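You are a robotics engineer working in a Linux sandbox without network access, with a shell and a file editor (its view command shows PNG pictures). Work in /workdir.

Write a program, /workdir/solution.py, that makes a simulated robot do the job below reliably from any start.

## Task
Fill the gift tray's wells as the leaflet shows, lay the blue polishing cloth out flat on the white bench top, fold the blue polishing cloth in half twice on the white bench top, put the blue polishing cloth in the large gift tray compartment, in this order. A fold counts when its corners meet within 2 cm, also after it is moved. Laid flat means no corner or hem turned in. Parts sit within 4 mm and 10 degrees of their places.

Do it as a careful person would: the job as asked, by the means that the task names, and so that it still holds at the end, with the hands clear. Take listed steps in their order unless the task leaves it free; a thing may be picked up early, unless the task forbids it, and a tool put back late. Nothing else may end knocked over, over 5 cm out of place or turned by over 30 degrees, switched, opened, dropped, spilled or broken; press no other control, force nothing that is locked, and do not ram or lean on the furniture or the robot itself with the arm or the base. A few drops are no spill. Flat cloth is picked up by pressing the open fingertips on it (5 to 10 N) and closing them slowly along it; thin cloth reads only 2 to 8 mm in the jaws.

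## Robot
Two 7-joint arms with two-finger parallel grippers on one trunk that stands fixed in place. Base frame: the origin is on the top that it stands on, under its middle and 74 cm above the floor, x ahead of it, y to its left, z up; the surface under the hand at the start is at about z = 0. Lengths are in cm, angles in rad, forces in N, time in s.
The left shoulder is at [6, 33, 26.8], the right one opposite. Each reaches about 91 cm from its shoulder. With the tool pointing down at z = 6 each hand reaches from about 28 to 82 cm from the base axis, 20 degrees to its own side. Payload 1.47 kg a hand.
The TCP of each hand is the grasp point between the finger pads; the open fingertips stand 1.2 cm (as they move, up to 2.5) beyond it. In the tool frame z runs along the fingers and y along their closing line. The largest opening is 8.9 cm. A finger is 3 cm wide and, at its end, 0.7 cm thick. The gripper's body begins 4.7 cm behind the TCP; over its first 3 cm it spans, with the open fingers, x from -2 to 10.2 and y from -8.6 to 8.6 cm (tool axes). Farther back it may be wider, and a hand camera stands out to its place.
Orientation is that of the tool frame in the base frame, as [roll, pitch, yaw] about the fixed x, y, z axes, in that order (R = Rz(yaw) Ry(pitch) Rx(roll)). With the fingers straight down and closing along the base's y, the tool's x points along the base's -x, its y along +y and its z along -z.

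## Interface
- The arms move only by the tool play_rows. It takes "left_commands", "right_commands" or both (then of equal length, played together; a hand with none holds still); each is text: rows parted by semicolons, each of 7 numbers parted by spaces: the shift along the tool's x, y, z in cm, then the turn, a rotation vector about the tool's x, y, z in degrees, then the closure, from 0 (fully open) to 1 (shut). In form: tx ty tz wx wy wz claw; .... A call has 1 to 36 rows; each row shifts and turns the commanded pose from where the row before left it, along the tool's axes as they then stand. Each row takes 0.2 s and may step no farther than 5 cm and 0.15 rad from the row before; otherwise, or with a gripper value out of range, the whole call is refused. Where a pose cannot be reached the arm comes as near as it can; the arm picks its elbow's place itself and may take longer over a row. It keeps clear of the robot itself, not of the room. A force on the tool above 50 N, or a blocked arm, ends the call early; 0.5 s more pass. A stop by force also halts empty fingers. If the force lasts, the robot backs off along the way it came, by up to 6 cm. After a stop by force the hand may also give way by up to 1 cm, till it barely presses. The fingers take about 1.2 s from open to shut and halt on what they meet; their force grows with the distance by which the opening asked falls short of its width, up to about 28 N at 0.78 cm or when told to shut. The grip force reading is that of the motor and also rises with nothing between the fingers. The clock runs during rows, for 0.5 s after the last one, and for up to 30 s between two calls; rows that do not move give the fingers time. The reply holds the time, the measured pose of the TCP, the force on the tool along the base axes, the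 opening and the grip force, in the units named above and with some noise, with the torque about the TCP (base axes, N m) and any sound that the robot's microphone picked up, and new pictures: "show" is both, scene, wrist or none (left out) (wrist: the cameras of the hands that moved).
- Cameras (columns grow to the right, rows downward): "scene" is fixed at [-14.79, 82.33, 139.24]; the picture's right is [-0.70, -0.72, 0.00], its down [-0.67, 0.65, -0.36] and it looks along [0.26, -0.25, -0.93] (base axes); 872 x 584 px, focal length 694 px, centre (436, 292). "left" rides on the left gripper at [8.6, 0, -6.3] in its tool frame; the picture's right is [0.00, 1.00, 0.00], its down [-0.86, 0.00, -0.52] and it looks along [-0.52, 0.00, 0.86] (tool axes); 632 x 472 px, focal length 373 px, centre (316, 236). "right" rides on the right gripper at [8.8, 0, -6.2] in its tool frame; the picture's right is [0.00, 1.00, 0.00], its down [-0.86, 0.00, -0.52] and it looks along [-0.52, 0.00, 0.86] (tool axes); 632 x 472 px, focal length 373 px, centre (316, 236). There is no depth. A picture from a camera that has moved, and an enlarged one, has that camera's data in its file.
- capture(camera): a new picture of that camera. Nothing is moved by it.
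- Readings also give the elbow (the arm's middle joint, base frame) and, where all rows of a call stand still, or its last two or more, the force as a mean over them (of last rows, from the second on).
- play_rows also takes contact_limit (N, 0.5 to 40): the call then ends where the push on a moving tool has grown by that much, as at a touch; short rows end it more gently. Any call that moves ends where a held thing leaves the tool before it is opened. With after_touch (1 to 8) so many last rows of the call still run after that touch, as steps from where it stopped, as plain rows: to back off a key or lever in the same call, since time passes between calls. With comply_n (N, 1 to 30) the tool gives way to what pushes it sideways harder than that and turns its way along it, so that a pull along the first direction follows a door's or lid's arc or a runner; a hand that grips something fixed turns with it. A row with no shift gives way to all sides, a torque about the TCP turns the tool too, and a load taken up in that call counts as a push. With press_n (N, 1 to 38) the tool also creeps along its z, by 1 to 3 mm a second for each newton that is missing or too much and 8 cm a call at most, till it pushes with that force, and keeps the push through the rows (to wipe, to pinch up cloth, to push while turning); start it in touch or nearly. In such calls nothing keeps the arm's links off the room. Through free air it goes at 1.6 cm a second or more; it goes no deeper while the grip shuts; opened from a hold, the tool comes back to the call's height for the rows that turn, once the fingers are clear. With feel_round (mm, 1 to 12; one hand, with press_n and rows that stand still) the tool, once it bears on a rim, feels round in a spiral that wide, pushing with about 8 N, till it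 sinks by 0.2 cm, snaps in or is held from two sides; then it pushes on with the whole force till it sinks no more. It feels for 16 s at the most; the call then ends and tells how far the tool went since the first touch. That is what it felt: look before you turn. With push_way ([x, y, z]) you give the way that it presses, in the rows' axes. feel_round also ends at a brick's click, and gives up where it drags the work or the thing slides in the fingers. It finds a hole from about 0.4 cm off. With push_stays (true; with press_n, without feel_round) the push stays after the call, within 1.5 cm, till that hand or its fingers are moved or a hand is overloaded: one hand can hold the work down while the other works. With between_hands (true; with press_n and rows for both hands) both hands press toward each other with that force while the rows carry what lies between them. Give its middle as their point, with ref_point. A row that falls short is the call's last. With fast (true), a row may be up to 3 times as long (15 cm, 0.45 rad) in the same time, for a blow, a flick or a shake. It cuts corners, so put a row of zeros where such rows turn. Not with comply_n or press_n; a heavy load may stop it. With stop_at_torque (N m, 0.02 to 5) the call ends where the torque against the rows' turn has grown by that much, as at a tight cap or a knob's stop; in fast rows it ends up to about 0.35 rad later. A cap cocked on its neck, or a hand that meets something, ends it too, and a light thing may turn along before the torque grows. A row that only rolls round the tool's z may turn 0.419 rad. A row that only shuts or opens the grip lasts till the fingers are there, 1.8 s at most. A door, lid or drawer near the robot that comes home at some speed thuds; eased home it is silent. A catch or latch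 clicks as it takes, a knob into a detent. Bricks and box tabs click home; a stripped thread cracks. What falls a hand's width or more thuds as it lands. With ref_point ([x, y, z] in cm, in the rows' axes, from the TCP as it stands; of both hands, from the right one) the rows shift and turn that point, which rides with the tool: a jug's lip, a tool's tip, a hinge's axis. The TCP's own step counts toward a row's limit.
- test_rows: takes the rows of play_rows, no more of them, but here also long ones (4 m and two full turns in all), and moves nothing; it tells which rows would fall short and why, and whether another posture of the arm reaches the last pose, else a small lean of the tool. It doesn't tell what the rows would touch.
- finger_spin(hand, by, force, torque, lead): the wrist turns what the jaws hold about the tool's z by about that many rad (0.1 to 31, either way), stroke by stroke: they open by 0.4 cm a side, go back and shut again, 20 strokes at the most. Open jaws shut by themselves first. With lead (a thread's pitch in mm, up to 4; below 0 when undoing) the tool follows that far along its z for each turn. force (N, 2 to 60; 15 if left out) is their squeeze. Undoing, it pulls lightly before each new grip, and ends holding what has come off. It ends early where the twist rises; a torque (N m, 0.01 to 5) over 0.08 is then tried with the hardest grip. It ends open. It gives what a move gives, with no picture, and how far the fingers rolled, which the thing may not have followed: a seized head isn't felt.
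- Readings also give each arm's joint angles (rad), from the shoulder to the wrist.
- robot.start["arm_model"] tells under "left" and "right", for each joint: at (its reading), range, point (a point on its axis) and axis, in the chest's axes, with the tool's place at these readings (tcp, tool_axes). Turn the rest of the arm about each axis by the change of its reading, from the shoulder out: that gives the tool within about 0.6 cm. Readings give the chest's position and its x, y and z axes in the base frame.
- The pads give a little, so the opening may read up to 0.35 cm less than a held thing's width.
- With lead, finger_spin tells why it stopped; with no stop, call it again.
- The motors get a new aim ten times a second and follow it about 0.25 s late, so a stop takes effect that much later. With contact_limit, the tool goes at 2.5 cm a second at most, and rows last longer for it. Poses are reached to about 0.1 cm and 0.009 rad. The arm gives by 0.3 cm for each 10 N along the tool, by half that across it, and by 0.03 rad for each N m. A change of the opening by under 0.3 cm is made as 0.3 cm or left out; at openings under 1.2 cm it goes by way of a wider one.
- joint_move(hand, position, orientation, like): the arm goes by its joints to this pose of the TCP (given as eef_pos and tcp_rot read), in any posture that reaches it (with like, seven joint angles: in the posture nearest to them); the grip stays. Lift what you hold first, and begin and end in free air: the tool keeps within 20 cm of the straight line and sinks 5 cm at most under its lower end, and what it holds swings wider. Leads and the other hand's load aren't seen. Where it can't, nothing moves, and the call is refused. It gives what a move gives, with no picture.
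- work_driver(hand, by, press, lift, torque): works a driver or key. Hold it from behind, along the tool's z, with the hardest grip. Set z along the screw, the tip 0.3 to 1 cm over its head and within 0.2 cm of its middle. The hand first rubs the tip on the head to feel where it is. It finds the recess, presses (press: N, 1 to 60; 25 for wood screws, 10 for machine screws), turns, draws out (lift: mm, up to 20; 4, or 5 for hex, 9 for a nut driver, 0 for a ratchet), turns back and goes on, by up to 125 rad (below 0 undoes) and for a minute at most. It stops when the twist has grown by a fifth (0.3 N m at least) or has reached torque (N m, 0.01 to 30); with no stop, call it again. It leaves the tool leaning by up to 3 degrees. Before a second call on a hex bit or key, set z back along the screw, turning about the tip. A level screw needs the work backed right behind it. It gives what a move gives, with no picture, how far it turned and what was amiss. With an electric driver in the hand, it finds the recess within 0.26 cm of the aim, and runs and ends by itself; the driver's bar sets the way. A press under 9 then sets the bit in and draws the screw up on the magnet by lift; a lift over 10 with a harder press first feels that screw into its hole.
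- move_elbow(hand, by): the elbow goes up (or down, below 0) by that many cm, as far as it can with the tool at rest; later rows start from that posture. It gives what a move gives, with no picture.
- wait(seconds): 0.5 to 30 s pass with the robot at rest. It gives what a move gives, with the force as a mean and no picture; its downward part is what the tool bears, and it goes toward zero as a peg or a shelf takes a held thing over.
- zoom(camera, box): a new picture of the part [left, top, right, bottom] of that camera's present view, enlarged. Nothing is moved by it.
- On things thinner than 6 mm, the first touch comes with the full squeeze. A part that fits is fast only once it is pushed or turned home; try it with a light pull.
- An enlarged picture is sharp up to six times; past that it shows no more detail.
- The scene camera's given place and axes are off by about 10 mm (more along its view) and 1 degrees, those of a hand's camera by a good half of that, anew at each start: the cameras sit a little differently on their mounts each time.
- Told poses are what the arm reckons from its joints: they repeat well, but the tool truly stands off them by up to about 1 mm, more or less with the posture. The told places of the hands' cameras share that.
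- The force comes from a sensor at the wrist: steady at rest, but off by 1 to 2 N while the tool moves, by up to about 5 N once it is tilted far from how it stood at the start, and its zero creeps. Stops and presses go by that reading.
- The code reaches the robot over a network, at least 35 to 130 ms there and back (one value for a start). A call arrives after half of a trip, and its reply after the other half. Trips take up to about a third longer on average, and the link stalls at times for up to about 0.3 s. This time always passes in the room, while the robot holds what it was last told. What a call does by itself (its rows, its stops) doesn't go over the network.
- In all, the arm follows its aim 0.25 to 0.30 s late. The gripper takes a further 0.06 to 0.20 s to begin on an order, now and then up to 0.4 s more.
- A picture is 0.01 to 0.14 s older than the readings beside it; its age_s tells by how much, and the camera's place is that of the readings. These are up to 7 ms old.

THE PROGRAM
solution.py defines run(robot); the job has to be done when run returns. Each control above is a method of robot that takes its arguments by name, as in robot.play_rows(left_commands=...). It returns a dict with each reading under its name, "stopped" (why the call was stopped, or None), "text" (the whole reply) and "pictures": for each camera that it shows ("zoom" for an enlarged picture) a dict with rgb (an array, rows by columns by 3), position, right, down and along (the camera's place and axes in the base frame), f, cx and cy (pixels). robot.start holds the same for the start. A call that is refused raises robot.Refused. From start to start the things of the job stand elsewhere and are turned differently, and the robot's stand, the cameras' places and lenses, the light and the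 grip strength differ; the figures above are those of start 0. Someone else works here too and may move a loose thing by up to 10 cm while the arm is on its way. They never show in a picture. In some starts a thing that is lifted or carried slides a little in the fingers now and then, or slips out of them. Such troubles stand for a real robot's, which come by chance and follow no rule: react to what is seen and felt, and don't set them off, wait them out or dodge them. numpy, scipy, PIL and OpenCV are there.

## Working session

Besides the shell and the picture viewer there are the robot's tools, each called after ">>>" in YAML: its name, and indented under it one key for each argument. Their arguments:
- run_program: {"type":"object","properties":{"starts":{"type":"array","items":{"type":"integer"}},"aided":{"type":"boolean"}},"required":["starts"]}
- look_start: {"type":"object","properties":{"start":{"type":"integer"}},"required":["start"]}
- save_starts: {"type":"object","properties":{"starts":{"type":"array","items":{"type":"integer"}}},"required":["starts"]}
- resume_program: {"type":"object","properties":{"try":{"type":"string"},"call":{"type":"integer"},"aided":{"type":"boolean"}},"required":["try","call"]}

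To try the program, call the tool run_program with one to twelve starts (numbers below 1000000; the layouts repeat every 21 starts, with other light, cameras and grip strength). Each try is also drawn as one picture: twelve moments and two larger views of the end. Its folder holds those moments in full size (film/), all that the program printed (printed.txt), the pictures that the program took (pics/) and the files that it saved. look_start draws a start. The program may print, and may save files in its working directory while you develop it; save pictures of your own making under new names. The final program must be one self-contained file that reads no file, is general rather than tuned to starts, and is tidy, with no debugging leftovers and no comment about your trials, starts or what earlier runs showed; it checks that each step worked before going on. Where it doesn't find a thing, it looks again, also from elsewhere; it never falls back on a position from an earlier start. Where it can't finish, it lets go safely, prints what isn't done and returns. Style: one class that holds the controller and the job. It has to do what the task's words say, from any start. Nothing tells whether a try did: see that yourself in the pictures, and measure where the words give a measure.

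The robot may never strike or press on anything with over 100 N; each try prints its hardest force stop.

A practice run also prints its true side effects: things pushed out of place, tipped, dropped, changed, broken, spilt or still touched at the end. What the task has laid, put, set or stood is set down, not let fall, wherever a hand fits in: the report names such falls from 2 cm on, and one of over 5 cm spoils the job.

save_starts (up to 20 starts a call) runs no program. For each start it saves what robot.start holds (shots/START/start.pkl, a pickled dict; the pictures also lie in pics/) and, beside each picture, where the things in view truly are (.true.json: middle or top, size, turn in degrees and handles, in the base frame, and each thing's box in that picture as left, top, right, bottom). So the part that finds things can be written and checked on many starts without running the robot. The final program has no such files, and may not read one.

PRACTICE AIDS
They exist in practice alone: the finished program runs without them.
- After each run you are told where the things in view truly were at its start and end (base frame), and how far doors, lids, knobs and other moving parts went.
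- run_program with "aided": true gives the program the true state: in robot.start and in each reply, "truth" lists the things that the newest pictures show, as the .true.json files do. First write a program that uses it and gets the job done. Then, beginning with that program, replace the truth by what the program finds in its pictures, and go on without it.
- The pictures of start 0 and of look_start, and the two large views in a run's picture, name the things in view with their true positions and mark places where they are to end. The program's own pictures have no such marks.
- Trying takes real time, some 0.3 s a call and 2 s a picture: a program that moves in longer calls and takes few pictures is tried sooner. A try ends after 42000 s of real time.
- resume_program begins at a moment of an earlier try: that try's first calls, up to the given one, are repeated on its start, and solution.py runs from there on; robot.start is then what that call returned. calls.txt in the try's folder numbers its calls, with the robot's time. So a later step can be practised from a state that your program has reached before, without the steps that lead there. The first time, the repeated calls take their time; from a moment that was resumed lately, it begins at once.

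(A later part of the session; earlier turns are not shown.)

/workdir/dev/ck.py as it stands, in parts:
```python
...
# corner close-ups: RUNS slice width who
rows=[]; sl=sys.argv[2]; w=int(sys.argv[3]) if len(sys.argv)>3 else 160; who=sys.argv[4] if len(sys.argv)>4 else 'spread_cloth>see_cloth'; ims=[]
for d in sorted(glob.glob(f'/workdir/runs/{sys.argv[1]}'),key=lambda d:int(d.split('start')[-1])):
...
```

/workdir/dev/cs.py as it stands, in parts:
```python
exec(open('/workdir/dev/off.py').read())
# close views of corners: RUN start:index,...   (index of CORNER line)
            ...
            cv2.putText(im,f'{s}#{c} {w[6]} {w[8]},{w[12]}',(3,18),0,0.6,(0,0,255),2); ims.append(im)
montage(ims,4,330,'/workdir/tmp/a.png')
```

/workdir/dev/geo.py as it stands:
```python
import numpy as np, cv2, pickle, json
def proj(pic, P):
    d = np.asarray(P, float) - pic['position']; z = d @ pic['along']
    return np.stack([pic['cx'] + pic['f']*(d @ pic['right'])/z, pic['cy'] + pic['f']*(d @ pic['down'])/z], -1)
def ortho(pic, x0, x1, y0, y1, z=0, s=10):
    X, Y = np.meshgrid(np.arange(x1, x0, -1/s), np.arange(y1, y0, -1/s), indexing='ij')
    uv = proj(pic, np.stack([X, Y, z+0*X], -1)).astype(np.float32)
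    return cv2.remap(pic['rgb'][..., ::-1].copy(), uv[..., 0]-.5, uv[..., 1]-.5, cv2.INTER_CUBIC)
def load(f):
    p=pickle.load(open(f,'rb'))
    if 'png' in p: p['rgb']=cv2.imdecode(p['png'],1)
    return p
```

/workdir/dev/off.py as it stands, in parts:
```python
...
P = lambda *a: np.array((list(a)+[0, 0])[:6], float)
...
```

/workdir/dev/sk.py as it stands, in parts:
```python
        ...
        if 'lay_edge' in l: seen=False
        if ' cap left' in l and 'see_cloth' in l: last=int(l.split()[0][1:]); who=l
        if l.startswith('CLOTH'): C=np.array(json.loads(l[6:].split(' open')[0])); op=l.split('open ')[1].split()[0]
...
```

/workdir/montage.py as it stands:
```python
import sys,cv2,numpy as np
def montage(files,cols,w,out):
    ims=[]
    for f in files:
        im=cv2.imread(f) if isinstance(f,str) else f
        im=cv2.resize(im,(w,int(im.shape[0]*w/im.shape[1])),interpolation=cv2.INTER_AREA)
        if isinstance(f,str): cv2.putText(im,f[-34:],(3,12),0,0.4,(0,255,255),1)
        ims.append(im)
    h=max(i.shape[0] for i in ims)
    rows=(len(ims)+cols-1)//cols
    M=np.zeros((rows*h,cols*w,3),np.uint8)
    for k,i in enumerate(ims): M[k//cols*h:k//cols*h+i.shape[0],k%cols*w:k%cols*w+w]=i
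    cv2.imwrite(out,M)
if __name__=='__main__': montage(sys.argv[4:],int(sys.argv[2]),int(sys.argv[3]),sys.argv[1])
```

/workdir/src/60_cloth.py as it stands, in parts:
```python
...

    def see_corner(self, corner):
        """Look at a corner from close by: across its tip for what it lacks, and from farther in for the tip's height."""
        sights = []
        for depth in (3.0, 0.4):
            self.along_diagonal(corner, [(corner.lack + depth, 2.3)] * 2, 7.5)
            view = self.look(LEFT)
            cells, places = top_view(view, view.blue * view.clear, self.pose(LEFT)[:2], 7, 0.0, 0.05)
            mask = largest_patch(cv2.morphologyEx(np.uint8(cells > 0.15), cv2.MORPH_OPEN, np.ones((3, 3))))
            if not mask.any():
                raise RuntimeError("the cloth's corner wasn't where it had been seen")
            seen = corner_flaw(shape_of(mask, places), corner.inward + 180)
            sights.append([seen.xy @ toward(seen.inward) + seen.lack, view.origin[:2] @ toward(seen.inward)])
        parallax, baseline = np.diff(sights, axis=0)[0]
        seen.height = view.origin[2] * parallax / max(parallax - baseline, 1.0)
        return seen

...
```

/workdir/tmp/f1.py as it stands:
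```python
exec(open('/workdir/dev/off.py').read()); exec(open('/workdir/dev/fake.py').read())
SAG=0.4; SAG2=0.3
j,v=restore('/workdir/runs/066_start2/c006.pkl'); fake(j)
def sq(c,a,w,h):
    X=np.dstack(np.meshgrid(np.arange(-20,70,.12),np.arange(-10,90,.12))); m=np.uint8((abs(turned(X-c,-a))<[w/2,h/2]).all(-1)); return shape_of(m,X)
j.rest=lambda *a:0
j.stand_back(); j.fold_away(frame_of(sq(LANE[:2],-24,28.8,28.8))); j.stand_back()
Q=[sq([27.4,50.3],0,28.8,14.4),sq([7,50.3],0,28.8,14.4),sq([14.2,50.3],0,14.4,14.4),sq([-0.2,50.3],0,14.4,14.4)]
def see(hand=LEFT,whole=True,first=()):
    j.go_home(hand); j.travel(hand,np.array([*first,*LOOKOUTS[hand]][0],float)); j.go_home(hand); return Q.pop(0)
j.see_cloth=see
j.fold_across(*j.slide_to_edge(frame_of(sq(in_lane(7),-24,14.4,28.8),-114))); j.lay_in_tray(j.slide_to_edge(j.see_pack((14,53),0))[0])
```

```bash
cd /workdir && grep -E '^CORNER|^UNCURL|^SMOOTH|SHORT|= hang|RAISE' runs/100_start72/log.txt | tail -14 | cut -c1-120; echo; grep -E '^CORNER|^UNCURL|^SMOOTH|SHORT|= hang|RAISE' runs/100_start65/log.txt | tail -8 | cut -c1-120; python3 dev/f1.py '100_*' | cut -c1-160
```

```text
   = hang 19.77 
SMOOTH 90 1.1
SMOOTH -90 1.2
SMOOTH -90 1.4
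CORNER 45 lack 1.15 h 0.5 c3 in 1.5 lat 0.4 z 1.6
SMOOTH 45 1.2
CORNER 45 lack 0.83 h -0.7 c3 in 1.3 lat -0.3 z 1.5
CORNER -45 lack 0.14 h 1.1 c0 in 0.3 lat -0.2 z 0.1
   = hang 24.06 
CORNER 45 lack 0.18 h -0.3 c2 in 0.2 lat -0.0 z 0.1
CORNER -45 lack 0.38 h 1.0 c1 in 1.7 lat -0.1 z 1.8
CORNER 135 lack 0.30 h -0.1 c3 in 0.2 lat -0.1 z 0.1
CORNER -135 lack 0.16 h 0.3 c0 in 0.7 lat 0.2 z 1.3
SHORT c2 0.5 z0.1 | c1 2.4 z1.8 | c0 0.1 z1.3 | c3 0.4 z0.1

SMOOTH 0 1.1
CORNER 45 lack 0.91 h 0.9 c1 in 0.9 lat 0.1 z 1.4
UNCURL
CORNER 45 lack 0.30 h 1.1 c1 in 0.3 lat -0.1 z 1.2
CORNER -45 lack 0.35 h 0.0 c2 in 0.3 lat -0.1 z 0.2
CORNER 135 lack 0.27 h 0.4 c0 in 0.2 lat 0.1 z 0.6
CORNER -135 lack 0.97 h 0.0 c3 in 0.5 lat 0.3 z 0.1
SHORT c1 0.5 z1.2 | c2 -0.1 z0.2 | c3 1.1 z0.1 | c0 0.2 z0.6
63 -0.03 w0.24 len29.5 -0.16 w0.2 len28.4 | N-F left [-0.1 -0.5] right [-0.3 -0.9] short [0.4, 0.3, 0.1, 0.1]
64  0.10 w0.19 len29.0  0.08 w0.26 len29.0 | N-F left [0.2 0.5] right [-0.8 -0. ] short [0.3, -0.1, 0.5, -0.0]
65  0.10 w0.24 len29.0 -0.02 w0.2 len28.4 | N-F left [-0.7  0.1] right [-2.2  0.9] short [0.5, -0.1, 1.1, 0.2]
66 -0.03 w0.2 len29.7  0.06 w0.2 len28.8 | N-F left [ 0.3 -0.3] right [-0.7 -1. ] short [0.3, -0.1, 0.2, 0.6]
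67  0.07 w0.44 len29.4 -0.32 w0.25 len27.7 | N-F left [-3.6  2.8] right [1.  2.2] short [0.5, 0.5, 1.4, 0.6]
68  0.01 w0.23 len28.9  0.03 w0.28 len28.8 | N-F left [-0.9  0.3] right [-0.8 -0. ] short [0.3, -0.2, 0.3, 0.4]
69 -0.06 w0.24 len29.0  0.06 w0.24 len28.1 | N-F left [ 0.  -0.3] right [-0.7 -0.7] short [0.7, 0.0, -0.0, 0.4]
70 -0.08 w0.32 len29.4  0.11 w0.32 len28.0 | N-F left [-0.6 -0.4] right [-0.3 -1.6] short [0.7, 0.4, 0.7, 1.0]
71  0.31 w0.2 len29.0 -0.12 w0.2 len28.9 | N-F left [-0.5  1.1] right [0.4 0.5] short [0.4, 0.5, -0.0, 0.8]
72  0.33 w0.27 len29.3 -0.64 w0.32 len30.2 | N-F left [-1.2 -1.2] right [ 0.1 -5.6] short [0.5, 2.4, 0.1, 0.4]
73 -0.03 w0.18 len29.0 -0.20 w0.18 len28.6 | N-F left [0.1 1.3] right [-0.6  2. ] short [0.9, 0.5, 1.1, 0.8]
74  0.03 w0.29 len29.1 -0.01 w0.29 len29.5 | N-F left [-0.4  0.2] right [ 0.1 -0.4] short [-0.0, 0.9, -0.1, 0.2]
```

```bash
cd /workdir && python3 dev/fv.py '100_*' > tmp/fv.txt; python3 dev/fv.py '096_*' >> tmp/fv.txt; cat > dev/mc.py <<'EOF'
import numpy as np,re
from scipy.optimize import minimize
D=[];P=[]
for l in open('tmp/fv.txt'):
    x=[float(t) for t in re.findall(r'-?\d+\.\d',l)]
    if len(x)==24 and np.abs(x).max()<2.05: D.append(np.array(x).reshape(2,3,4)); P.append(l.split()[1])
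D=np.array(D);P=np.array(P)
def G(D,p):
    E=D.copy(); E[:,:,1]+=p[0]/2*np.array([1,-1,-1,1])+p[3]/2*np.array([-1,-1,1,1]); E[:,:,0]+=p[1]/2*np.array([1,-1,1,-1])+p[2]/2*np.array([-1,-1,1,1])
    return np.linalg.norm(E[...,None]-E[...,None,:],axis=2).max((2,3))
R=np.random.default_rng(0).normal(0,0.15,(200,4))
for name,S in (('all',D),('hshs',D[P=='hshs']),('shsh',D[P=='shsh'])):
    r=minimize(lambda p:np.mean([G(S,p+e)**3 for e in R]),np.zeros(4),method='Powell')
    print(name,len(S),r.x.round(2),G(S,np.zeros(4)).mean(0).round(2),G(S,r.x).mean(0).round(2),G(S,r.x).max(1).round(1))
EOF
python3 dev/mc.py; cat dev/cs.py | head -20; python3 - <<'EOF'
exec(open('/workdir/dev/off.py').read())
import re
L=[int(l.split()[0][1:]) for l in open('/workdir/runs/100_start72/log.txt') if 'cap left' in l and ('see_corner' in l or 'spread_cloth>see_cloth' in l or 'finish_off>see_cloth' in l)]
ims=[]
for c in L[-9:-1]:
    im=load(f'/workdir/runs/100_start72/c{c:03d}.pkl')['rgb'][...,::-1].copy(); cv2.putText(im,'%d'%c,(5,30),0,1,(0,0,255),2); ims.append(im)
montage(ims,4,400,'/workdir/tmp/a.png')
EOF
```

```text
all 13 [ 0.41 -0.17 -0.41 -0.1 ] [1.63 1.8 ] [1.53 1.69] [2.  1.7 2.3 2.2 1.6 1.8 2.  2.  2.  1.5 1.6 1.1 1.4]
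hshs 7 [ 0.11 -0.54 -0.27  0.3 ] [1.48 1.64] [1.35 1.41] [1.8 1.8 1.7 1.9 1.6 1.1 1.3]
shsh 6 [ 0.56  0.19 -0.61 -0.41] [1.8 2. ] [1.4  1.75] [1.9 1.9 1.9 1.9 1.6 1.3]
exec(open('/workdir/dev/off.py').read())
# close views of corners: RUN start:index,...   (index of CORNER line)
ims=[]
for a in sys.argv[2:]:
    s,ix=a.split(':'); d=f'/workdir/runs/{sys.argv[1]}_start{s}/'; caps=[]; rec=[]
    for l in open(d+'log.txt'):
        if ' cap ' in l: caps.append(int(l.split()[0][1:]))
        if l.startswith('CORNER'): rec.append((caps[-2:],l.split()))
    for i in ix.split(','):
        cs,w=rec[int(i)]
        for c in cs:
            j,v=restore(d+f'c{c:03d}.pkl'); C=np.array([t for t in v.truth if 'polishing' in t['name']][0]['own_corners'])[int(w[6][1])]
            q=to_pixels(v,C); im=cv2.resize(cv2.getRectSubPix(v.rgb[...,::-1].copy(),(220,220),tuple(q-[0,20])),(330,330),interpolation=cv2.INTER_CUBIC)
            im=(255*(im/im.max())**0.8).astype(np.uint8); cv2.circle(im,(165,195),2,(0,0,255),-1)
            cv2.putText(im,f'{s}#{c} {w[6]} {w[8]},{w[12]}',(3,18),0,0.6,(0,0,255),2); ims.append(im)
montage(ims,4,330,'/workdir/tmp/a.png')
```

View /workdir/tmp/a.png

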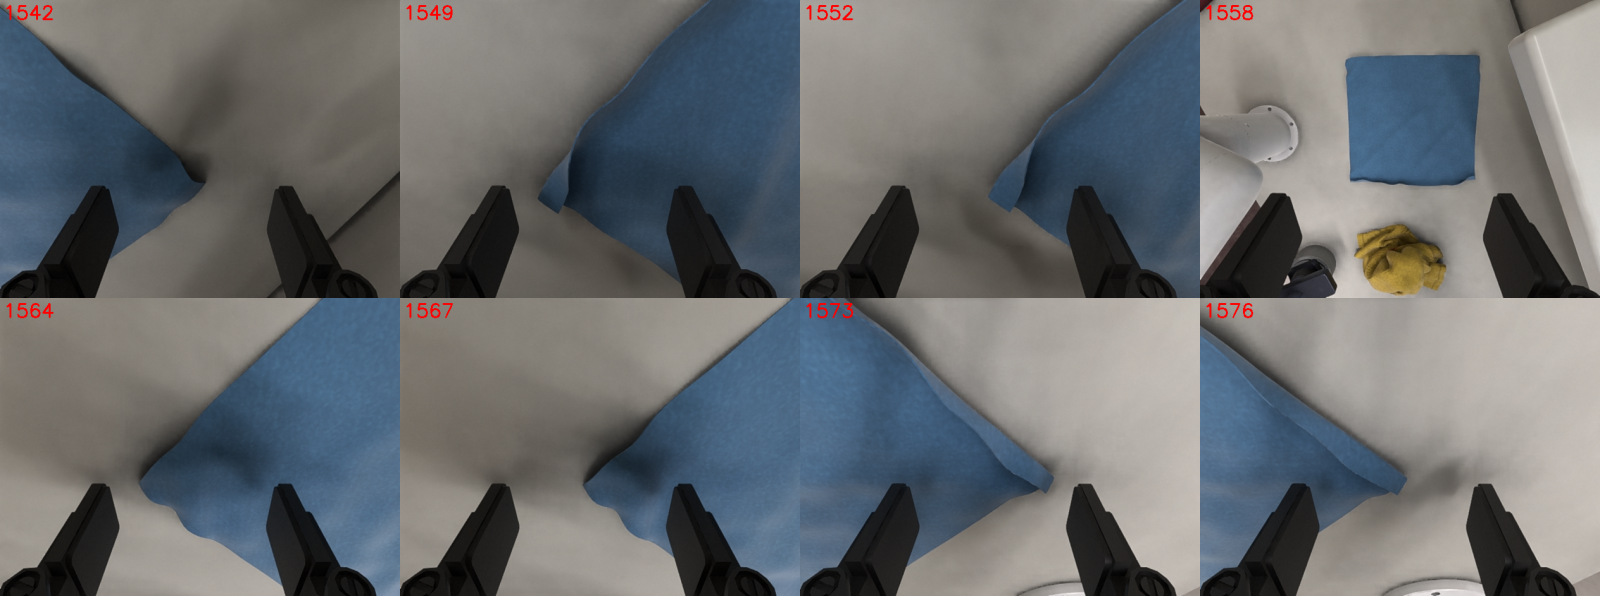

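```bash
cd /workdir && cat > dev/rb.py <<'EOF'
import glob,re,sys,json,numpy as np
out=[]
for pat in sys.argv[1:]:
  for f in sorted(glob.glob(f'/workdir/runs/{pat}/log.txt')):
    L=open(f).read().split('\n'); rec=None
    for i,l in enumerate(L):
        if l.startswith('CLOTH'): C=np.array(json.loads(l[6:].split(' open')[0]))
        if 'take_trailing_corner>bite>pinch r' in l and rec is None:
            p=np.array(re.search(r' r \[(.*?)\]',l).group(1).split(),float); k=np.linalg.norm(C[:,:2]-p[:2],axis=1).argmin(); a=np.radians(p[3]); d=p[:2]-C[k,:2]
            rec=[abs(d@[-np.sin(a),np.cos(a)]),d@[np.cos(a),np.sin(a)],C[k,2],float(re.search(r'w=([\d.]+)',l).group(1)),k,f.split('/')[-2],'']; out.append(rec)
            if 'False' in L[i+1]+L[i+2] or rec[3]<0.08: rec[-1]='miss'; break
        if rec and re.search('RAISE (stopped|the cloth slipped)',l): rec[-1]='LOST '+l[13:48]+l[-22:]; break
        if rec and 'lay_by_hem>steer' in l and 'RAISE' not in L[i+2]+L[i+3]: break
for r in sorted(out):
    if r[-1]: print('\n%.1f %.1f z%.1f w%.2f c%d %s %s'%tuple(r))
    else: print('%.1f/%.2f'%(r[0],r[3]),end=' ')
EOF
python3 dev/rb.py '096_*' '10[0-4]_*'
```

```text
0.1 1.5 z0.9 w0.00 c1 096_start54 miss
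0.7/0.32 1.0/0.21 1.3/0.23 1.3/0.24 
2.5 -0.5 z0.1 w0.11 c0 103_start4 LOST stopped in row 19 (right hand): the_out>hang>steer>follow

2.6 -0.2 z0.7 w0.00 c0 096_start53 miss

2.6 -0.1 z0.1 w0.03 c0 104_start4 miss
3.0/0.29 
3.0 0.9 z0.7 w0.15 c0 104_start8 LOST the cloth slipped out of the finger run>run>open_out>hang
3.2/0.08 3.3/0.20 3.4/0.29 3.4/0.20 3.5/0.16 3.6/0.15 3.6/0.17 3.7/0.24 
3.7 0.0 z0.1 w0.17 c0 104_start7 LOST stopped in row 18 (right hand): the_out>hang>steer>follow

3.7 -0.6 z0.1 w0.13 c0 096_start61 LOST the cloth slipped out of the fingerad_cloth>open_out>hang
3.7/0.20 3.8/0.17 3.8/0.19 3.9/0.16 4.0/0.21 4.0/0.24 4.1/0.24 4.1/0.16 4.1/0.20 4.1/0.28 4.1/0.39 4.2/0.18 4.2/0.17 
4.2 -0.8 z0.1 w0.16 c0 100_start74 LOST the cloth slipped out of the fingerad_cloth>open_out>hang
4.2/0.20 4.2/0.20 4.3/0.16 4.3/0.21 4.4/0.24 
4.4 0.0 z0.1 w0.20 c0 100_start70 LOST stopped in row 4 (right hand): the _out>hang>steer>follow
4.4/0.21 4.5/0.19 4.5/0.20 4.7/0.15 4.8/0.28 4.9/0.20 
```

```bash
cd /workdir && cat > dev/rs.py <<'EOF'
import glob,re,sys
# round by round: O/L, true openness, hem strokes, corner looks
for pat in sys.argv[1:]:
  for f in sorted(glob.glob(f'/workdir/runs/{pat}/log.txt')):
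    out=[]; who=''; fresh=False; hs=False
    for l in open(f):
        if l.startswith('#'):
            who=l
            if 'draw_out>bite>pinch' in l: out.append('| O'); fresh=True
            if re.search('lay_again>bite>pinch l|lay_again>.*pinch l',l): out.append('| L'); fresh=True
            if 'fold_lengthwise>pinch l' in l: out.append('| FOLD')
            if 'lay_in_tray>take' in l and out[-1]!='TRAY': out.append('TRAY')
        if l.startswith('CLOTH') and 'take_trailing' not in who and (fresh or hs): out.append('%d%%'%(100*float(l.split('open ')[1].split()[0]))); fresh=hs=False
        if l.startswith('SMOOTH'):
            a=int(l.split()[1])
            if a%90: out.append('s')
            elif not hs: out.append({0:'hF',90:'hL',-90:'hR'}.get(a,'hN')); hs=True
        if l.startswith('UNCURL'): out.append('u')
        if l.startswith('CORNER'):
            w=l.split(); tag={'45':'fl','-45':'fr','135':'nl','-135':'nr'}.get(w[1],'?')
            if len(w)>6 and int(w[6][1])%2: tag=tag.upper()
            out.append((tag if out[-1] not in 'su' else '')+'%.1f/%.1f'%(float(w[3]),max(0,float(w[5]))))
        if 'RAISE' in l and out: out.append('!'+('NR' if 'no room' in l else l.split('RAISE ')[1][:22].replace(' ','_')))
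        if 'bite False' in l: out.append('miss')
    print(f.split('start')[-1][:-8],' '.join(out).replace('0.','.'))
EOF
python3 dev/rs.py '100_*'
```

```text
63 | O 81% hF !NR !NR 91% hL 92% hL 92% hR 92% FL.2/.0 fr-.3/.8 | L 98% fl-.0/1.4 FR.5/.5 NL.2/.0 nr.2/.0 | FOLD TRAY
64 | O 76% | L 98% fl.2/.0 FR.5/.0 NL.6/.9 | L 98% FL.5/.0 fr.5/.3 nl.3/.3 NR.6/.9 | FOLD TRAY
65 | O 69% | L 95% fl.5/.0 FR1.1/.5 s 1.1/.4 | L 97% FL1.0/.6 s .9/.4 fr.4/.0 | L 98% fl.3/.0 FR.5/.5 NL1.1/.6 | L 97% FL.9/.5 s .9/.5 fr.1/.0 | L !stopped_in_row_14_(lef 77% | O 52% | O miss !the_cloth_couldn't_be_ 53% | O 72% | L 93% hF 94% fl.5/.9 FR.6/1.2 NL2.6/.5 | L 94% hF 95% hR 95% FL1.8/.7 s 2.0/1.5 u .9/.0 s 1.6/2.1 u .3/.3 fr.2/.5 | L 93% fl.5/.7 FR1.5/1.0 s 1.6/2.4 u .7/1.3 u 1.5/.8 | L 80% hF 81% hL 88% hL 92% FL.7/.3 fr.4/.3 | L 93% !NR !NR fl.2/.3 FR2.5/1.4 s 1.1/1.9 u 1.2/.6 s .5/1.3 u .9/.3 s .3/.0 !NR !NR !NR !NR !NR !NR | O !NR 43% | O !NR 38% | O 78% hF !NR !NR !NR 71% !NR !NR | L 93% hF 94% FL.9/.9 u .3/1.1 fr.3/.0 nl.3/.4 NR1.0/.0 | FOLD TRAY
66 | O 79% !NR hF 79% hR 80% FL1.0/1.9 u .2/.0 fr.2/1.2 | L 98% fl.3/.6 FR1.1/.3 s 1.1/.4 | L 98% FL.3/1.4 fr.7/.0 nl.3/.1 NR1.2/.4 | L 98% fl.4/.6 FR1.4/.4 s -.5/.0 | L 98% FL.5/.8 fr.5/.0 nl.2/.0 NR.9/.7 | L 99% fl.3/.7 FR.9/.0 s .8/.0 NL.1/.4 nr.5/.6 | FOLD TRAY
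67 | O 72% | L miss 77% | L 95% hF 95% fl.2/.0 FR.7/1.4 u 2.0/.8 | L 97% FL1.2/.7 s 1.2/1.1 u .3/.2 fr.5/1.1 nl.3/.0 NR.1/.7 | FOLD TRAY
68 | O 71% | L 97% fl.4/.5 FR.4/.0 NL.8/.0 | L 97% FL1.8/.9 s 1.8/1.0 u .9/.6 s .8/1.2 u .4/1.7 fr.3/.8 nl.4/.0 NR.1/.6 | FOLD TRAY
69 | O 69% | L 96% hR 97% fl.6/.8 FR.8/1.1 u .4/.8 NL.6/.0 nr-.3/.8 | FOLD TRAY
70 | O !stopped_in_row_4_(righ 34% | O 70% | L 87% !NR hF 91% fl1.3/1.6 u 2.0/.4 FR.6/.7 | L 96% hL 96% FL.8/1.0 u 1.2/1.9 fr.3/.5 | L 95% fl.0/1.4 FR.4/.5 NL1.4/.4 | L 97% FL1.0/.6 s .9/.6 s .9/.0 fr-.3/.0 !NR !NR | O 81% hF 83% !NR !NR hF 83% hR 83% FL1.1/.9 u 1.4/.6 !NR | L 96% fl.2/.0 FR1.1/.7 s .8/.9 u 1.0/.7 | L 96% FL.5/.4 fr.3/.0 nl.3/.4 NR1.1/.5 | L 98% fl.3/.0 FR.9/.5 s .8/.0 NL.4/.4 nr.4/.5 | FOLD TRAY
71 | O 73% | L 96% fl.5/.1 FR.5/.9 NL1.1/.7 | L 95% FL.5/.5 fr.9/.7 s .9/1.3 u .7/.6 nl.4/.6 NR.3/.0 | FOLD TRAY
72 | O 72% | L 96% fl.1/.0 FR.8/.8 u 1.1/.3 | L 98% FL1.7/.1 s !NR fr-.0/.0 | L 98% hL 97% fl.4/.0 FR.1/.6 !the_right_hand_fell_sh hL 97% fl.4/.2 FR.1/.5 | O 50% | L 80% hF !NR 94% hF 95% FL.6/1.3 u .6/1.2 fr.3/.6 nl.4/.0 NR1.1/.0 | L 92% hF 92% fl.3/.5 FR2.0/1.3 s 2.0/1.2 u .5/.0 | L 96% FL.3/.9 fr.7/1.2 nl.5/.0 NR1.6/.3 | L 93% hF 93% fl.5/.4 FR1.8/1.3 s 2.0/1.3 u 1.2/.5 s 1.3/.9 u 1.3/1.6 | L 93% hF 95% FL.7/1.5 u 1.1/1.9 fr.8/.6 | L 94% hF 94% fl.2/.9 FR1.3/1.3 u 1.0/1.9 u .4/2.2 | L 94% hF 95% FL.4/1.0 fr.6/.6 | L 94% hF 94% fl.4/.7 FR1.3/1.6 u 1.3/2.2 | L 94% FL.8/1.4 u .6/1.2 fr.8/.9 u .7/.7 nl.2/.0 NR1.6/.0 | O 46% | O !the_cloth_slipped_out_ 30% | O !the_cloth_slipped_out_ 27% !NR !NR !NR | O 92% hL 92% hR 93% FL1.1/.5 s .8/.0 fr.1/1.1 | L 95% fl.2/.0 FR.4/1.0 NL.3/.0 nr.2/.3 | FOLD TRAY
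73 | O 42% | O 61% | L !NR 56% | O 60% | L 96% fl.5/.0 FR1.9/.2 s .5/.1 NL1.2/.6 | L 97% FL1.0/.4 s 1.0/.3 fr.4/1.0 | L 87% hF 97% fl.7/.0 FR1.0/.9 u .8/1.0 u 1.2/.7 | L 97% FL1.2/.6 s .9/.3 s .9/.1 fr.5/.6 nl.9/.9 | L 98% fl.3/.0 FR.8/.7 NL1.1/.4 | L 97% FL1.0/.8 u .9/.5 fr.4/.8 nl.3/.2 NR1.0/.1 | L 98% fl.2/.0 FR.7/.1 NL1.2/.4 | L 86% hF !NR !NR 87% FL.9/.4 s .9/.5 fr.3/.5 | L miss 88% hF !NR !NR 87% FL1.0/.6 s .9/.0 fr.4/.7 | O 95% FL.5/.7 fr.3/.0 nl.3/.0 NR.9/.5 | FOLD TRAY
74 | O !the_cloth_slipped_out_ 45% !NR !NR | O !stopped_in_row_7_(left 49% !NR | O 89% hF 97% fl.8/1.3 u 2.1/1.7 FR1.3/.7 s .6/1.1 | L 97% FL.3/.0 fr-.1/.0 nl.2/.0 NR.8/.0 | L 97% fl.3/.0 FR1.3/1.7 u .3/.0 NL.3/.4 nr.0/.5 | FOLD TRAY
```

```bash
cd /workdir && cat runs/100_start*/log.txt runs/096_start*/log.txt | grep '^CORNER' | awk '$7=="c1"||$7=="c3"' > tmp/c.txt; python3 - <<'EOF'
import numpy as np, cv2
im=np.full((520,1560,3),255,np.uint8)
for l in open('/workdir/tmp/c.txt'):
    w=l.split(); near=abs(int(w[1]))>90; lack,h,tin,z=map(float,(w[3],w[5],w[8],w[12]))
    col=(0,0,255) if near else (255,0,0)
    for k,(x,y) in enumerate([(tin,z),(lack,tin),(h,z)]):
        if k==2 and not 0.7<lack<1.4: continue
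        cv2.circle(im,(int(k*520+60+(x+np.random.uniform(-.04,.04))*140),int(470-(y+np.random.uniform(-.04,.04))*140)),3,col,-1)
for k,t in enumerate(['true lack vs true z','seen lack vs true lack','seen h vs true z (lack .7-1.4)']):
    cv2.putText(im,t,(k*520+70,20),0,0.6,(0,0,0))
    for g in range(4): cv2.line(im,(k*520+60+g*140,50),(k*520+60+g*140,470),(180,)*3); cv2.line(im,(k*520+60,470-g*140),(k*520+480,470-g*140),(180,)*3)
cv2.imwrite('/workdir/tmp/a.png',im)
EOF
awk '($2>90||$2<-90)&&$4>0.65' tmp/c.txt | awk '{printf "%s/%s(%s,%s) ",$4,$6,$9,$13}'
```

```text
1.09/0.6(1.1,0.7) 2.58/0.5(4.3,0.1) 0.97/0.0(0.5,0.1) 1.18/0.4(2.1,1.0) 0.95/0.7(1.8,1.1) 0.81/-0.0(0.8,0.1) 1.43/0.4(2.2,0.1) 1.08/0.5(1.9,0.1) 1.05/0.7(1.1,1.0) 1.14/-0.0(2.5,0.1) 1.57/0.3(2.7,0.1) 1.64/0.0(2.8,0.1) 1.17/0.6(1.8,1.1) 1.15/0.4(1.7,1.0) 1.02/0.1(1.6,0.8) 1.25/0.4(1.7,1.1) 0.87/0.5(1.0,1.1) 0.76/-0.0(0.7,0.1) 0.68/-0.1(0.7,0.1) 1.98/0.0(3.1,0.1) 1.71/0.4(3.7,0.5) 1.20/0.2(1.7,1.0) 1.49/0.2(1.8,0.9) 0.92/0.5(1.4,0.1) 1.35/0.1(2.8,0.1) 1.10/0.4(2.5,0.1) 0.98/0.3(2.4,0.1) 
```

View /workdir/tmp/a.png

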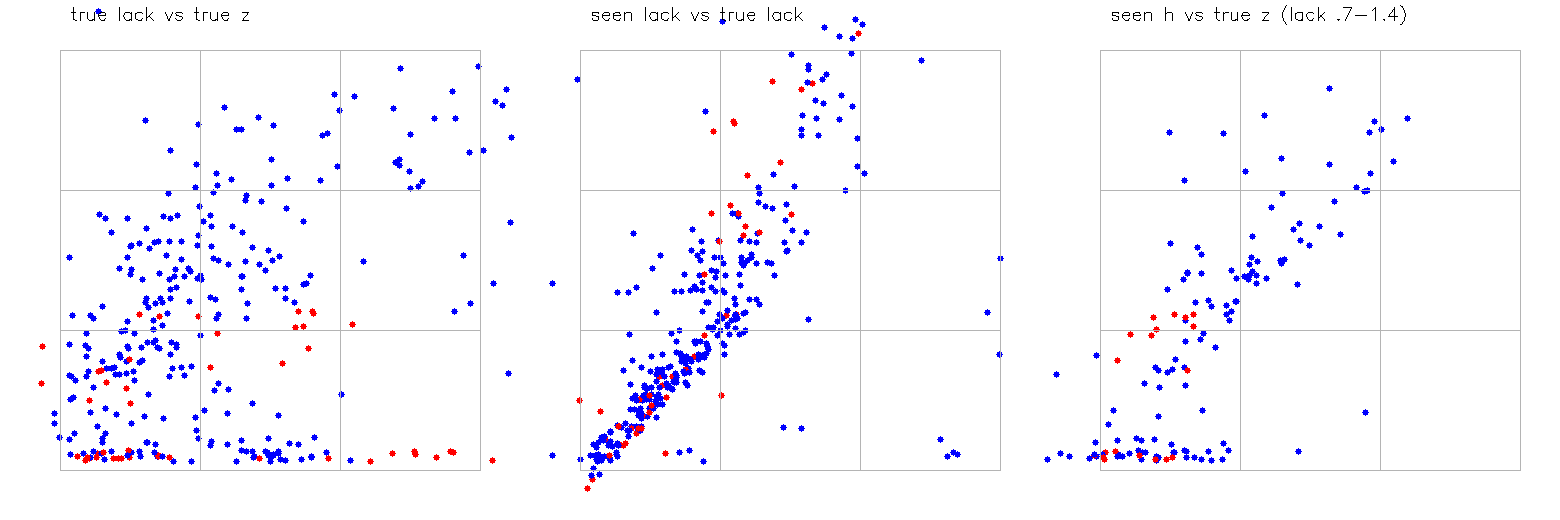

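```bash
cd /workdir && grep -hE 'RAISE' runs/096_*/log.txt runs/10[0-4]_*/log.txt | sed -E 's/row [0-9]+/row N/; s/; the commanded.*measured one//' | cut -c13-170 | sort | uniq -c | sort -rn | head -24; for r in 100_start70 100_start72 100_start65 104_start6; do grep -B5 -E 'RAISE.*(lay_again|fell short)' runs/$r/log.txt | grep -E 'RAISE|CLOTH|OOR| r \[' | cut -c1-210; echo; done
```

```text
    527  no room for the left hand draw_out>bite>touch_down>best_way
     43  the cloth couldn't be pinched work>pack_cloth>spread_cloth>open_out>draw_out
     27  no room for the left hand finish_off>smooth_hems>__enter__>hand_at>best_way
     18  no room for the left hand <genexpr>>lies_low>__enter__>hand_at>best_way
     11  no room for the right hand open_out>lay_by_hem>lay_edge>stroke>best_way
     10  no room for the left hand finish_off>sharpen>__enter__>hand_at>best_way
      7  no room to move the cloth run>run>open_out>draw_out>steer
      6  the right hand fell short of its goal bite>touch_down>travel>move>follow
      6  stopped in row N (right hand): the held thing left the tool open_out>hang>steer>follow
      5  no room for the right hand take_trailing_corner>bite>touch_down>best_way
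      5  no room for the left hand relay>bite>touch_down>best_way
      4  the cloth slipped out of the fingers pack_cloth>spread_cloth>open_out>hang
      3  the cloth couldn't be laid flat run>run>work>pack_cloth>spread_cloth
      3  no room for the left hand take_trailing_corner>bite>touch_down>best_way
      3  no room for the left hand lay_again>bite>touch_down>best_way
      2  the left hand fell short of its goal sharpen>__enter__>hand_at>steer>follow
      2  the cloth slipped out of the fingers run>relay>lay_by_hem>hang
      2  stopped in row N (left hand): the held thing left the tool lay_by_hem>hang>steer>follow
      2  stopped in row N (left hand): the held thing left the tool _unc>uncurl>along_diagonal>steer>follow
      2  no room for the left hand smooth_hems>_smooth>stroke_out>stroke>best_way
      2  no room for the left hand sharpen>_smooth>stroke_out>stroke>best_way
      1  the right hand fell short of its goal lay_by_hem>hang>steer>follow
      1  the pot couldn't be seated run>run>work><lambda>>fill_wells
      1  the left hand fell short of its goal run>run>open_out>steer>follow

CLOTH [[13.0, 24.4, 0.1], [37.4, 8.3, 0.7], [52.7, 32.5, 0.1], [30.6, 42.7, 0.1]] open 0.97 top 1.3
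#394 [1231s t=798] touch_down>travel>move r [ 16.01  21.59   8.45 -92.44   8.09  -4.49] z=8.45 F=[ 0.   0.9 -0.2] M=[-8.  0.  3.] w=4.59,g=0.0 q3,7=0.2,-0.3
    !! right hand OOR: row 9 (row 9: the arm would meet the other arm; short by 3.4 cm and 0.052 rad)
    !! RAISE the right hand fell short of its goal bite>touch_down>travel>move>follow

#447 [1367s t=867] lay_again>lay_by_hem>hang r [  14.41   18.81   30.76 -114.34  -12.38  -26.91] z=30.76 F=[-0.1 -1.1 -0.2] M=[15. -2.  2.] w=0.24,g=7.3 q3,7=0.0,0.5
#448 [1377s t=870] lay_again>lay_by_hem>steer r [  32.46   11.31   10.79 -135.6    -7.14  -16.93] z=10.79 F=[-0.3 -0.8  0.2] M=[10. -2.  0.] w=0.24,g=6.8 q3,7=-0.3,0.0
    !! RAISE stopped in row 14 (left hand): the held thing left the tool; the commanded pose is now the measured one spread_cloth>lay_again>lay_by_hem>steer>follow
CLOTH [[24.6, 2.2, 0.1], [51.1, -3.9, 0.2], [59.0, 21.8, 0.4], [32.4, 29.7, 1.0]] open 0.94 top 1.1
    !! RAISE no room for the right hand lay_again>bite>touch_down>best_way

#237 [689s t=410] lay_by_hem>hang>steer r [  14.8    19.7    31.14 -124.53  -12.42  -27.47] z=31.14 F=[-0.3 -1.   0.9] M=[ 7.  1. -2.] w=0.15,g=27.9 q3,7=-0.4,0.7
    !! right hand OOR: row 2 (row 2: the arm would meet the other arm; short by 0.6 cm and 0.07 rad)
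    !! RAISE the right hand fell short of its goal lay_by_hem>hang>steer>follow
```

```bash
cd /workdir && grep -c 'RAISE.*lies_low' runs/096_*/log.txt runs/10[0-4]_*/log.txt | grep -v ':0'; grep -c 'RAISE.*sharpen>__enter' runs/096_*/log.txt runs/10[0-4]_*/log.txt | grep -v ':0'; for f in $(grep -lE 'OOR.*other arm' runs/09[1-9]_*/log.txt runs/10[0-4]_*/log.txt); do echo $f; grep -B3 -E 'OOR.*other arm' $f | grep -E 'OOR| [lr] \[' | sed -E 's/z=.*(w=)/\1/; s/\[[0-9]+s t=[0-9]+\]//' | cut -c1-150 | head -8; done; sed -n '/def sweep/,/^def /p' src/10_geom.py
```

```text
runs/096_start52/log.txt:4
runs/096_start53/log.txt:4
runs/096_start54/log.txt:2
runs/096_start56/log.txt:1
runs/096_start58/log.txt:1
runs/096_start61/log.txt:1
runs/096_start62/log.txt:5
runs/096_start51/log.txt:1
runs/096_start52/log.txt:2
runs/096_start53/log.txt:1
runs/096_start56/log.txt:2
runs/096_start61/log.txt:1
runs/100_start65/log.txt:4
runs/100_start70/log.txt:1
runs/091_start49/log.txt
#343  touch_down>travel>move l [  30.78   46.49    6.82 -151.64   -0.41   -0.33] w=4.6,g=0.1 q3,7=0.1,-0.0
#344  touch_down>travel>move r [ 17.68  23.76   7.61 -85.44   8.47  -4.46] w=4.6,g=0.1 q3,7=0.2,-0.4
    !! right hand OOR: row 9 (row 9: the arm would meet the other arm; short by 1.8 cm and 0.035 rad)
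runs/096_start52/log.txt
#870  go_home>travel>move r [  27.17   -3.88   26.1  -119.61   -0.17   -0.23] w=8.88,g=0.1 q3,7=0.0,-0.1
#871  touch_down>travel>move r [ 19.45  21.14   8.43 138.69   0.03   0.47] w=4.81,g=0.0 q3,7=0.2,2.1
    !! right hand OOR: row 14 (row 14: the arm would meet the other arm; short by 0.4 cm and 0.017 rad)
#872  take_trailing_corner>bite>touch_down r [ 19.49  21.32   8.14 138.23   0.04   0.47] w=4.81,g=0.0 q3,7=0.2,2.1
    !! right hand OOR: row 1 (row 1: the arm would meet the other arm; short by 0.6 cm and 0.017 rad)
runs/096_start54/log.txt
#931  go_home>travel>move l [  32.08   57.86   23.98 -135.25    0.14    0.19] w=8.84,g=0.0 q3,7=-0.1,0.0
#932  touch_down>travel>move l [  28.21   43.58    6.86 -159.09   -0.24   -0.19] w=4.6,g=0.0 q3,7=0.1,-0.1
#933  touch_down>travel>move r [ 18.5   21.29   7.03 -88.73   0.03   0.  ] w=4.56,g=0.1 q3,7=0.2,-0.2
    !! right hand OOR: row 8 (row 8: the arm would meet the other arm; short by 0.4 cm and 0.0 rad)
runs/096_start56/log.txt
#297  go_home>travel>move l [  31.74   58.01   23.96 -134.79    0.02    0.15] w=8.89,g=0.2 q3,7=-0.1,0.1
#298  touch_down>travel>move l [ 34.84  48.32   6.88 167.22   0.15  -0.13] w=4.6,g=0.0 q3,7=-0.2,-0.7
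#299  touch_down>travel>move r [ 20.6   28.23   7.89 -83.8    0.09   0.01] w=4.6,g=0.1 q3,7=0.1,-0.3
    !! right hand OOR: row 9 (row 9: the arm would meet the other arm; short by 2.2 cm and 0.035 rad)
runs/100_start72/log.txt
#392  go_home>travel>move l [  31.97   58.12   24.04 -134.79   -0.23    0.06] w=8.88,g=0.0 q3,7=-0.0,0.0
#393  touch_down>travel>move l [  30.77   44.43    6.79 -178.68    0.41   -0.2 ] w=4.56,g=0.0 q3,7=0.0,-0.4
#394  touch_down>travel>move r [ 16.01  21.59   8.45 -92.44   8.09  -4.49] w=4.59,g=0.0 q3,7=0.2,-0.3
    !! right hand OOR: row 9 (row 9: the arm would meet the other arm; short by 3.4 cm and 0.052 rad)
runs/101_start66/log.txt
#321  bite>touch_down>travel>move l [  29.39   47.95    7.01 -166.76    0.21    0.38] w=3.43,g=0.0 q3,7=-0.1,-0.3
#322  bite>touch_down>travel>move r [ 18.19  19.73  10.47 -95.72  -0.05   0.41] w=3.43,g=0.1 q3,7=-0.0,-0.1
    !! right hand OOR: row 8 (row 8: the arm would meet the other arm; short by 2.6 cm and 0.035 rad)
#329  bite>touch_down>travel>move l [  29.33   47.94    7.1  -164.53   -0.02    0.09] w=3.49,g=0.1 q3,7=-0.1,-0.2
#330  bite>touch_down>travel>move r [ 18.28  19.82  10.54 -96.58   0.01  -0.17] w=3.43,g=0.0 q3,7=-0.0,-0.1
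    !! right hand OOR: row 8 (row 8: the arm would meet the other arm; short by 2.8 cm and 0.035 rad)
#337  bite>touch_down>travel>move l [  29.41   47.97    6.99 -166.71    0.27    0.1 ] w=3.49,g=0.0 q3,7=-0.1,-0.3
#338  bite>touch_down>travel>move r [ 16.91  23.6    7.46 -87.73   8.57  -4.67] w=3.43,g=0.1 q3,7=-0.0,-0.4
runs/102_start5/log.txt
#185  open_out>steer l [ 25.93  42.17  22.28 -94.15  10.47  22.72] w=0.29,g=11.7 q3,7=-0.4,1.0
#185  open_out>steer r [  15.88   19.99   23.67 -143.98  -10.51  -23.81] w=0.32,g=10.5 q3,7=0.4,0.9
    !! right hand OOR: row 4 (row 4: the arm would meet the other arm; short by 1.4 cm and 0.017 rad)
#264  bite>touch_down>travel>move l [  29.32   41.14    6.25 -157.54   -0.25   -0.45] w=7.31,g=0.0 q3,7=0.2,-0.0
#265  bite>touch_down>travel>move r [ 18.12  21.37   6.65 -89.53  -0.03   0.23] w=7.28,g=0.0 q3,7=0.0,-0.2
    !! right hand OOR: row 8 (row 8: the arm would meet the other arm; short by 0.7 cm and 0.017 rad)
runs/104_start6/log.txt
#234  open_out>hang>steer l [  24.79   41.91   31.31 -114.05   12.02   27.39] w=0.2,g=28.2 q3,7=-0.2,0.6
#234  open_out>hang>steer r [  15.37   20.89   31.27 -133.59  -12.26  -27.63] w=0.15,g=27.7 q3,7=-0.3,0.8
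    !! right hand OOR: row 17 (row 17: the arm would meet the other arm; short by 0.1 cm and 0.087 rad)
#237  lay_by_hem>hang>steer l [  25.06   42.69   31.21 -114.09   12.18   27.44] w=0.2,g=28.1 q3,7=-0.2,0.6
#237  lay_by_hem>hang>steer r [  14.8    19.7    31.14 -124.53  -12.42  -27.47] w=0.15,g=27.9 q3,7=-0.4,0.7
    !! right hand OOR: row 2 (row 2: the arm would meet the other arm; short by 0.6 cm and 0.07 rad)
def sweep(hand, joints, poses, width, load):
    """Foresee the arm on its way through the poses, turning its joints as little as it can.

    Gives the spheres that cover it at each pose, and how much room its joints have left.
    """
    tip, half = fingertip(width), width / 2
    spheres = ARM_SPHERES + load
    for side in (-1, 1):
        spheres += [[7, x, side * (half + 0.3), tip - 0.5, 0.5] for x in (-1.1, 0, 1.1)]
        spheres += [[7, x, side * (half + 0.5), tip - 2.2, 0.8] for x in (-0.8, 0.8)]
        spheres += [[7, 0, side * (half + 0.9), tip - 4.4, 1.6], [7, 0, side * (half + 2.2), tip - 7, 2.0]]
    spheres = np.array(spheres) * [1, 1, JOINT_SENSE[hand][0], 1, 1]
    link = spheres[:, 0].astype(int)
    joints = np.array(joints)
    origins, frames = link_frames(hand, joints)
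    centres, room = [], []
    for pose, axes in zip(poses, axes_of(poses)):
        for _ in range(4):
            hinges = frames[range(7), :, [2, 1, 2, 1, 2, 1, 2]] * JOINT_SENSE[hand][:, None]
            jacobian = np.c_[np.cross(hinges, origins[7] - origins[:7]), 20 * hinges].T
            error = np.r_[pose[:3] - origins[7], 10 * np.cross(frames[7].T, axes.T).sum(0)]
            joints += jacobian.T @ np.linalg.solve(jacobian @ jacobian.T + 0.5 * np.eye(6), error)
            origins, frames = link_frames(hand, joints)
            short = length(pose[:3] - origins[7])
            if short < 0.2:
                break
        centres.append(origins[link] + np.einsum("nij,nj->ni", frames[link], spheres[:, 1:4]))
        room.append(-short if short > 0.5 else 12 * min(*(joints - JOINT_RANGE[0]), *(JOINT_RANGE[1] - joints)))
    return SimpleNamespace(centres=np.array(centres), radii=spheres[:, 4], room=np.array(room), joints=joints)


def lean_to_reach(xy):
```

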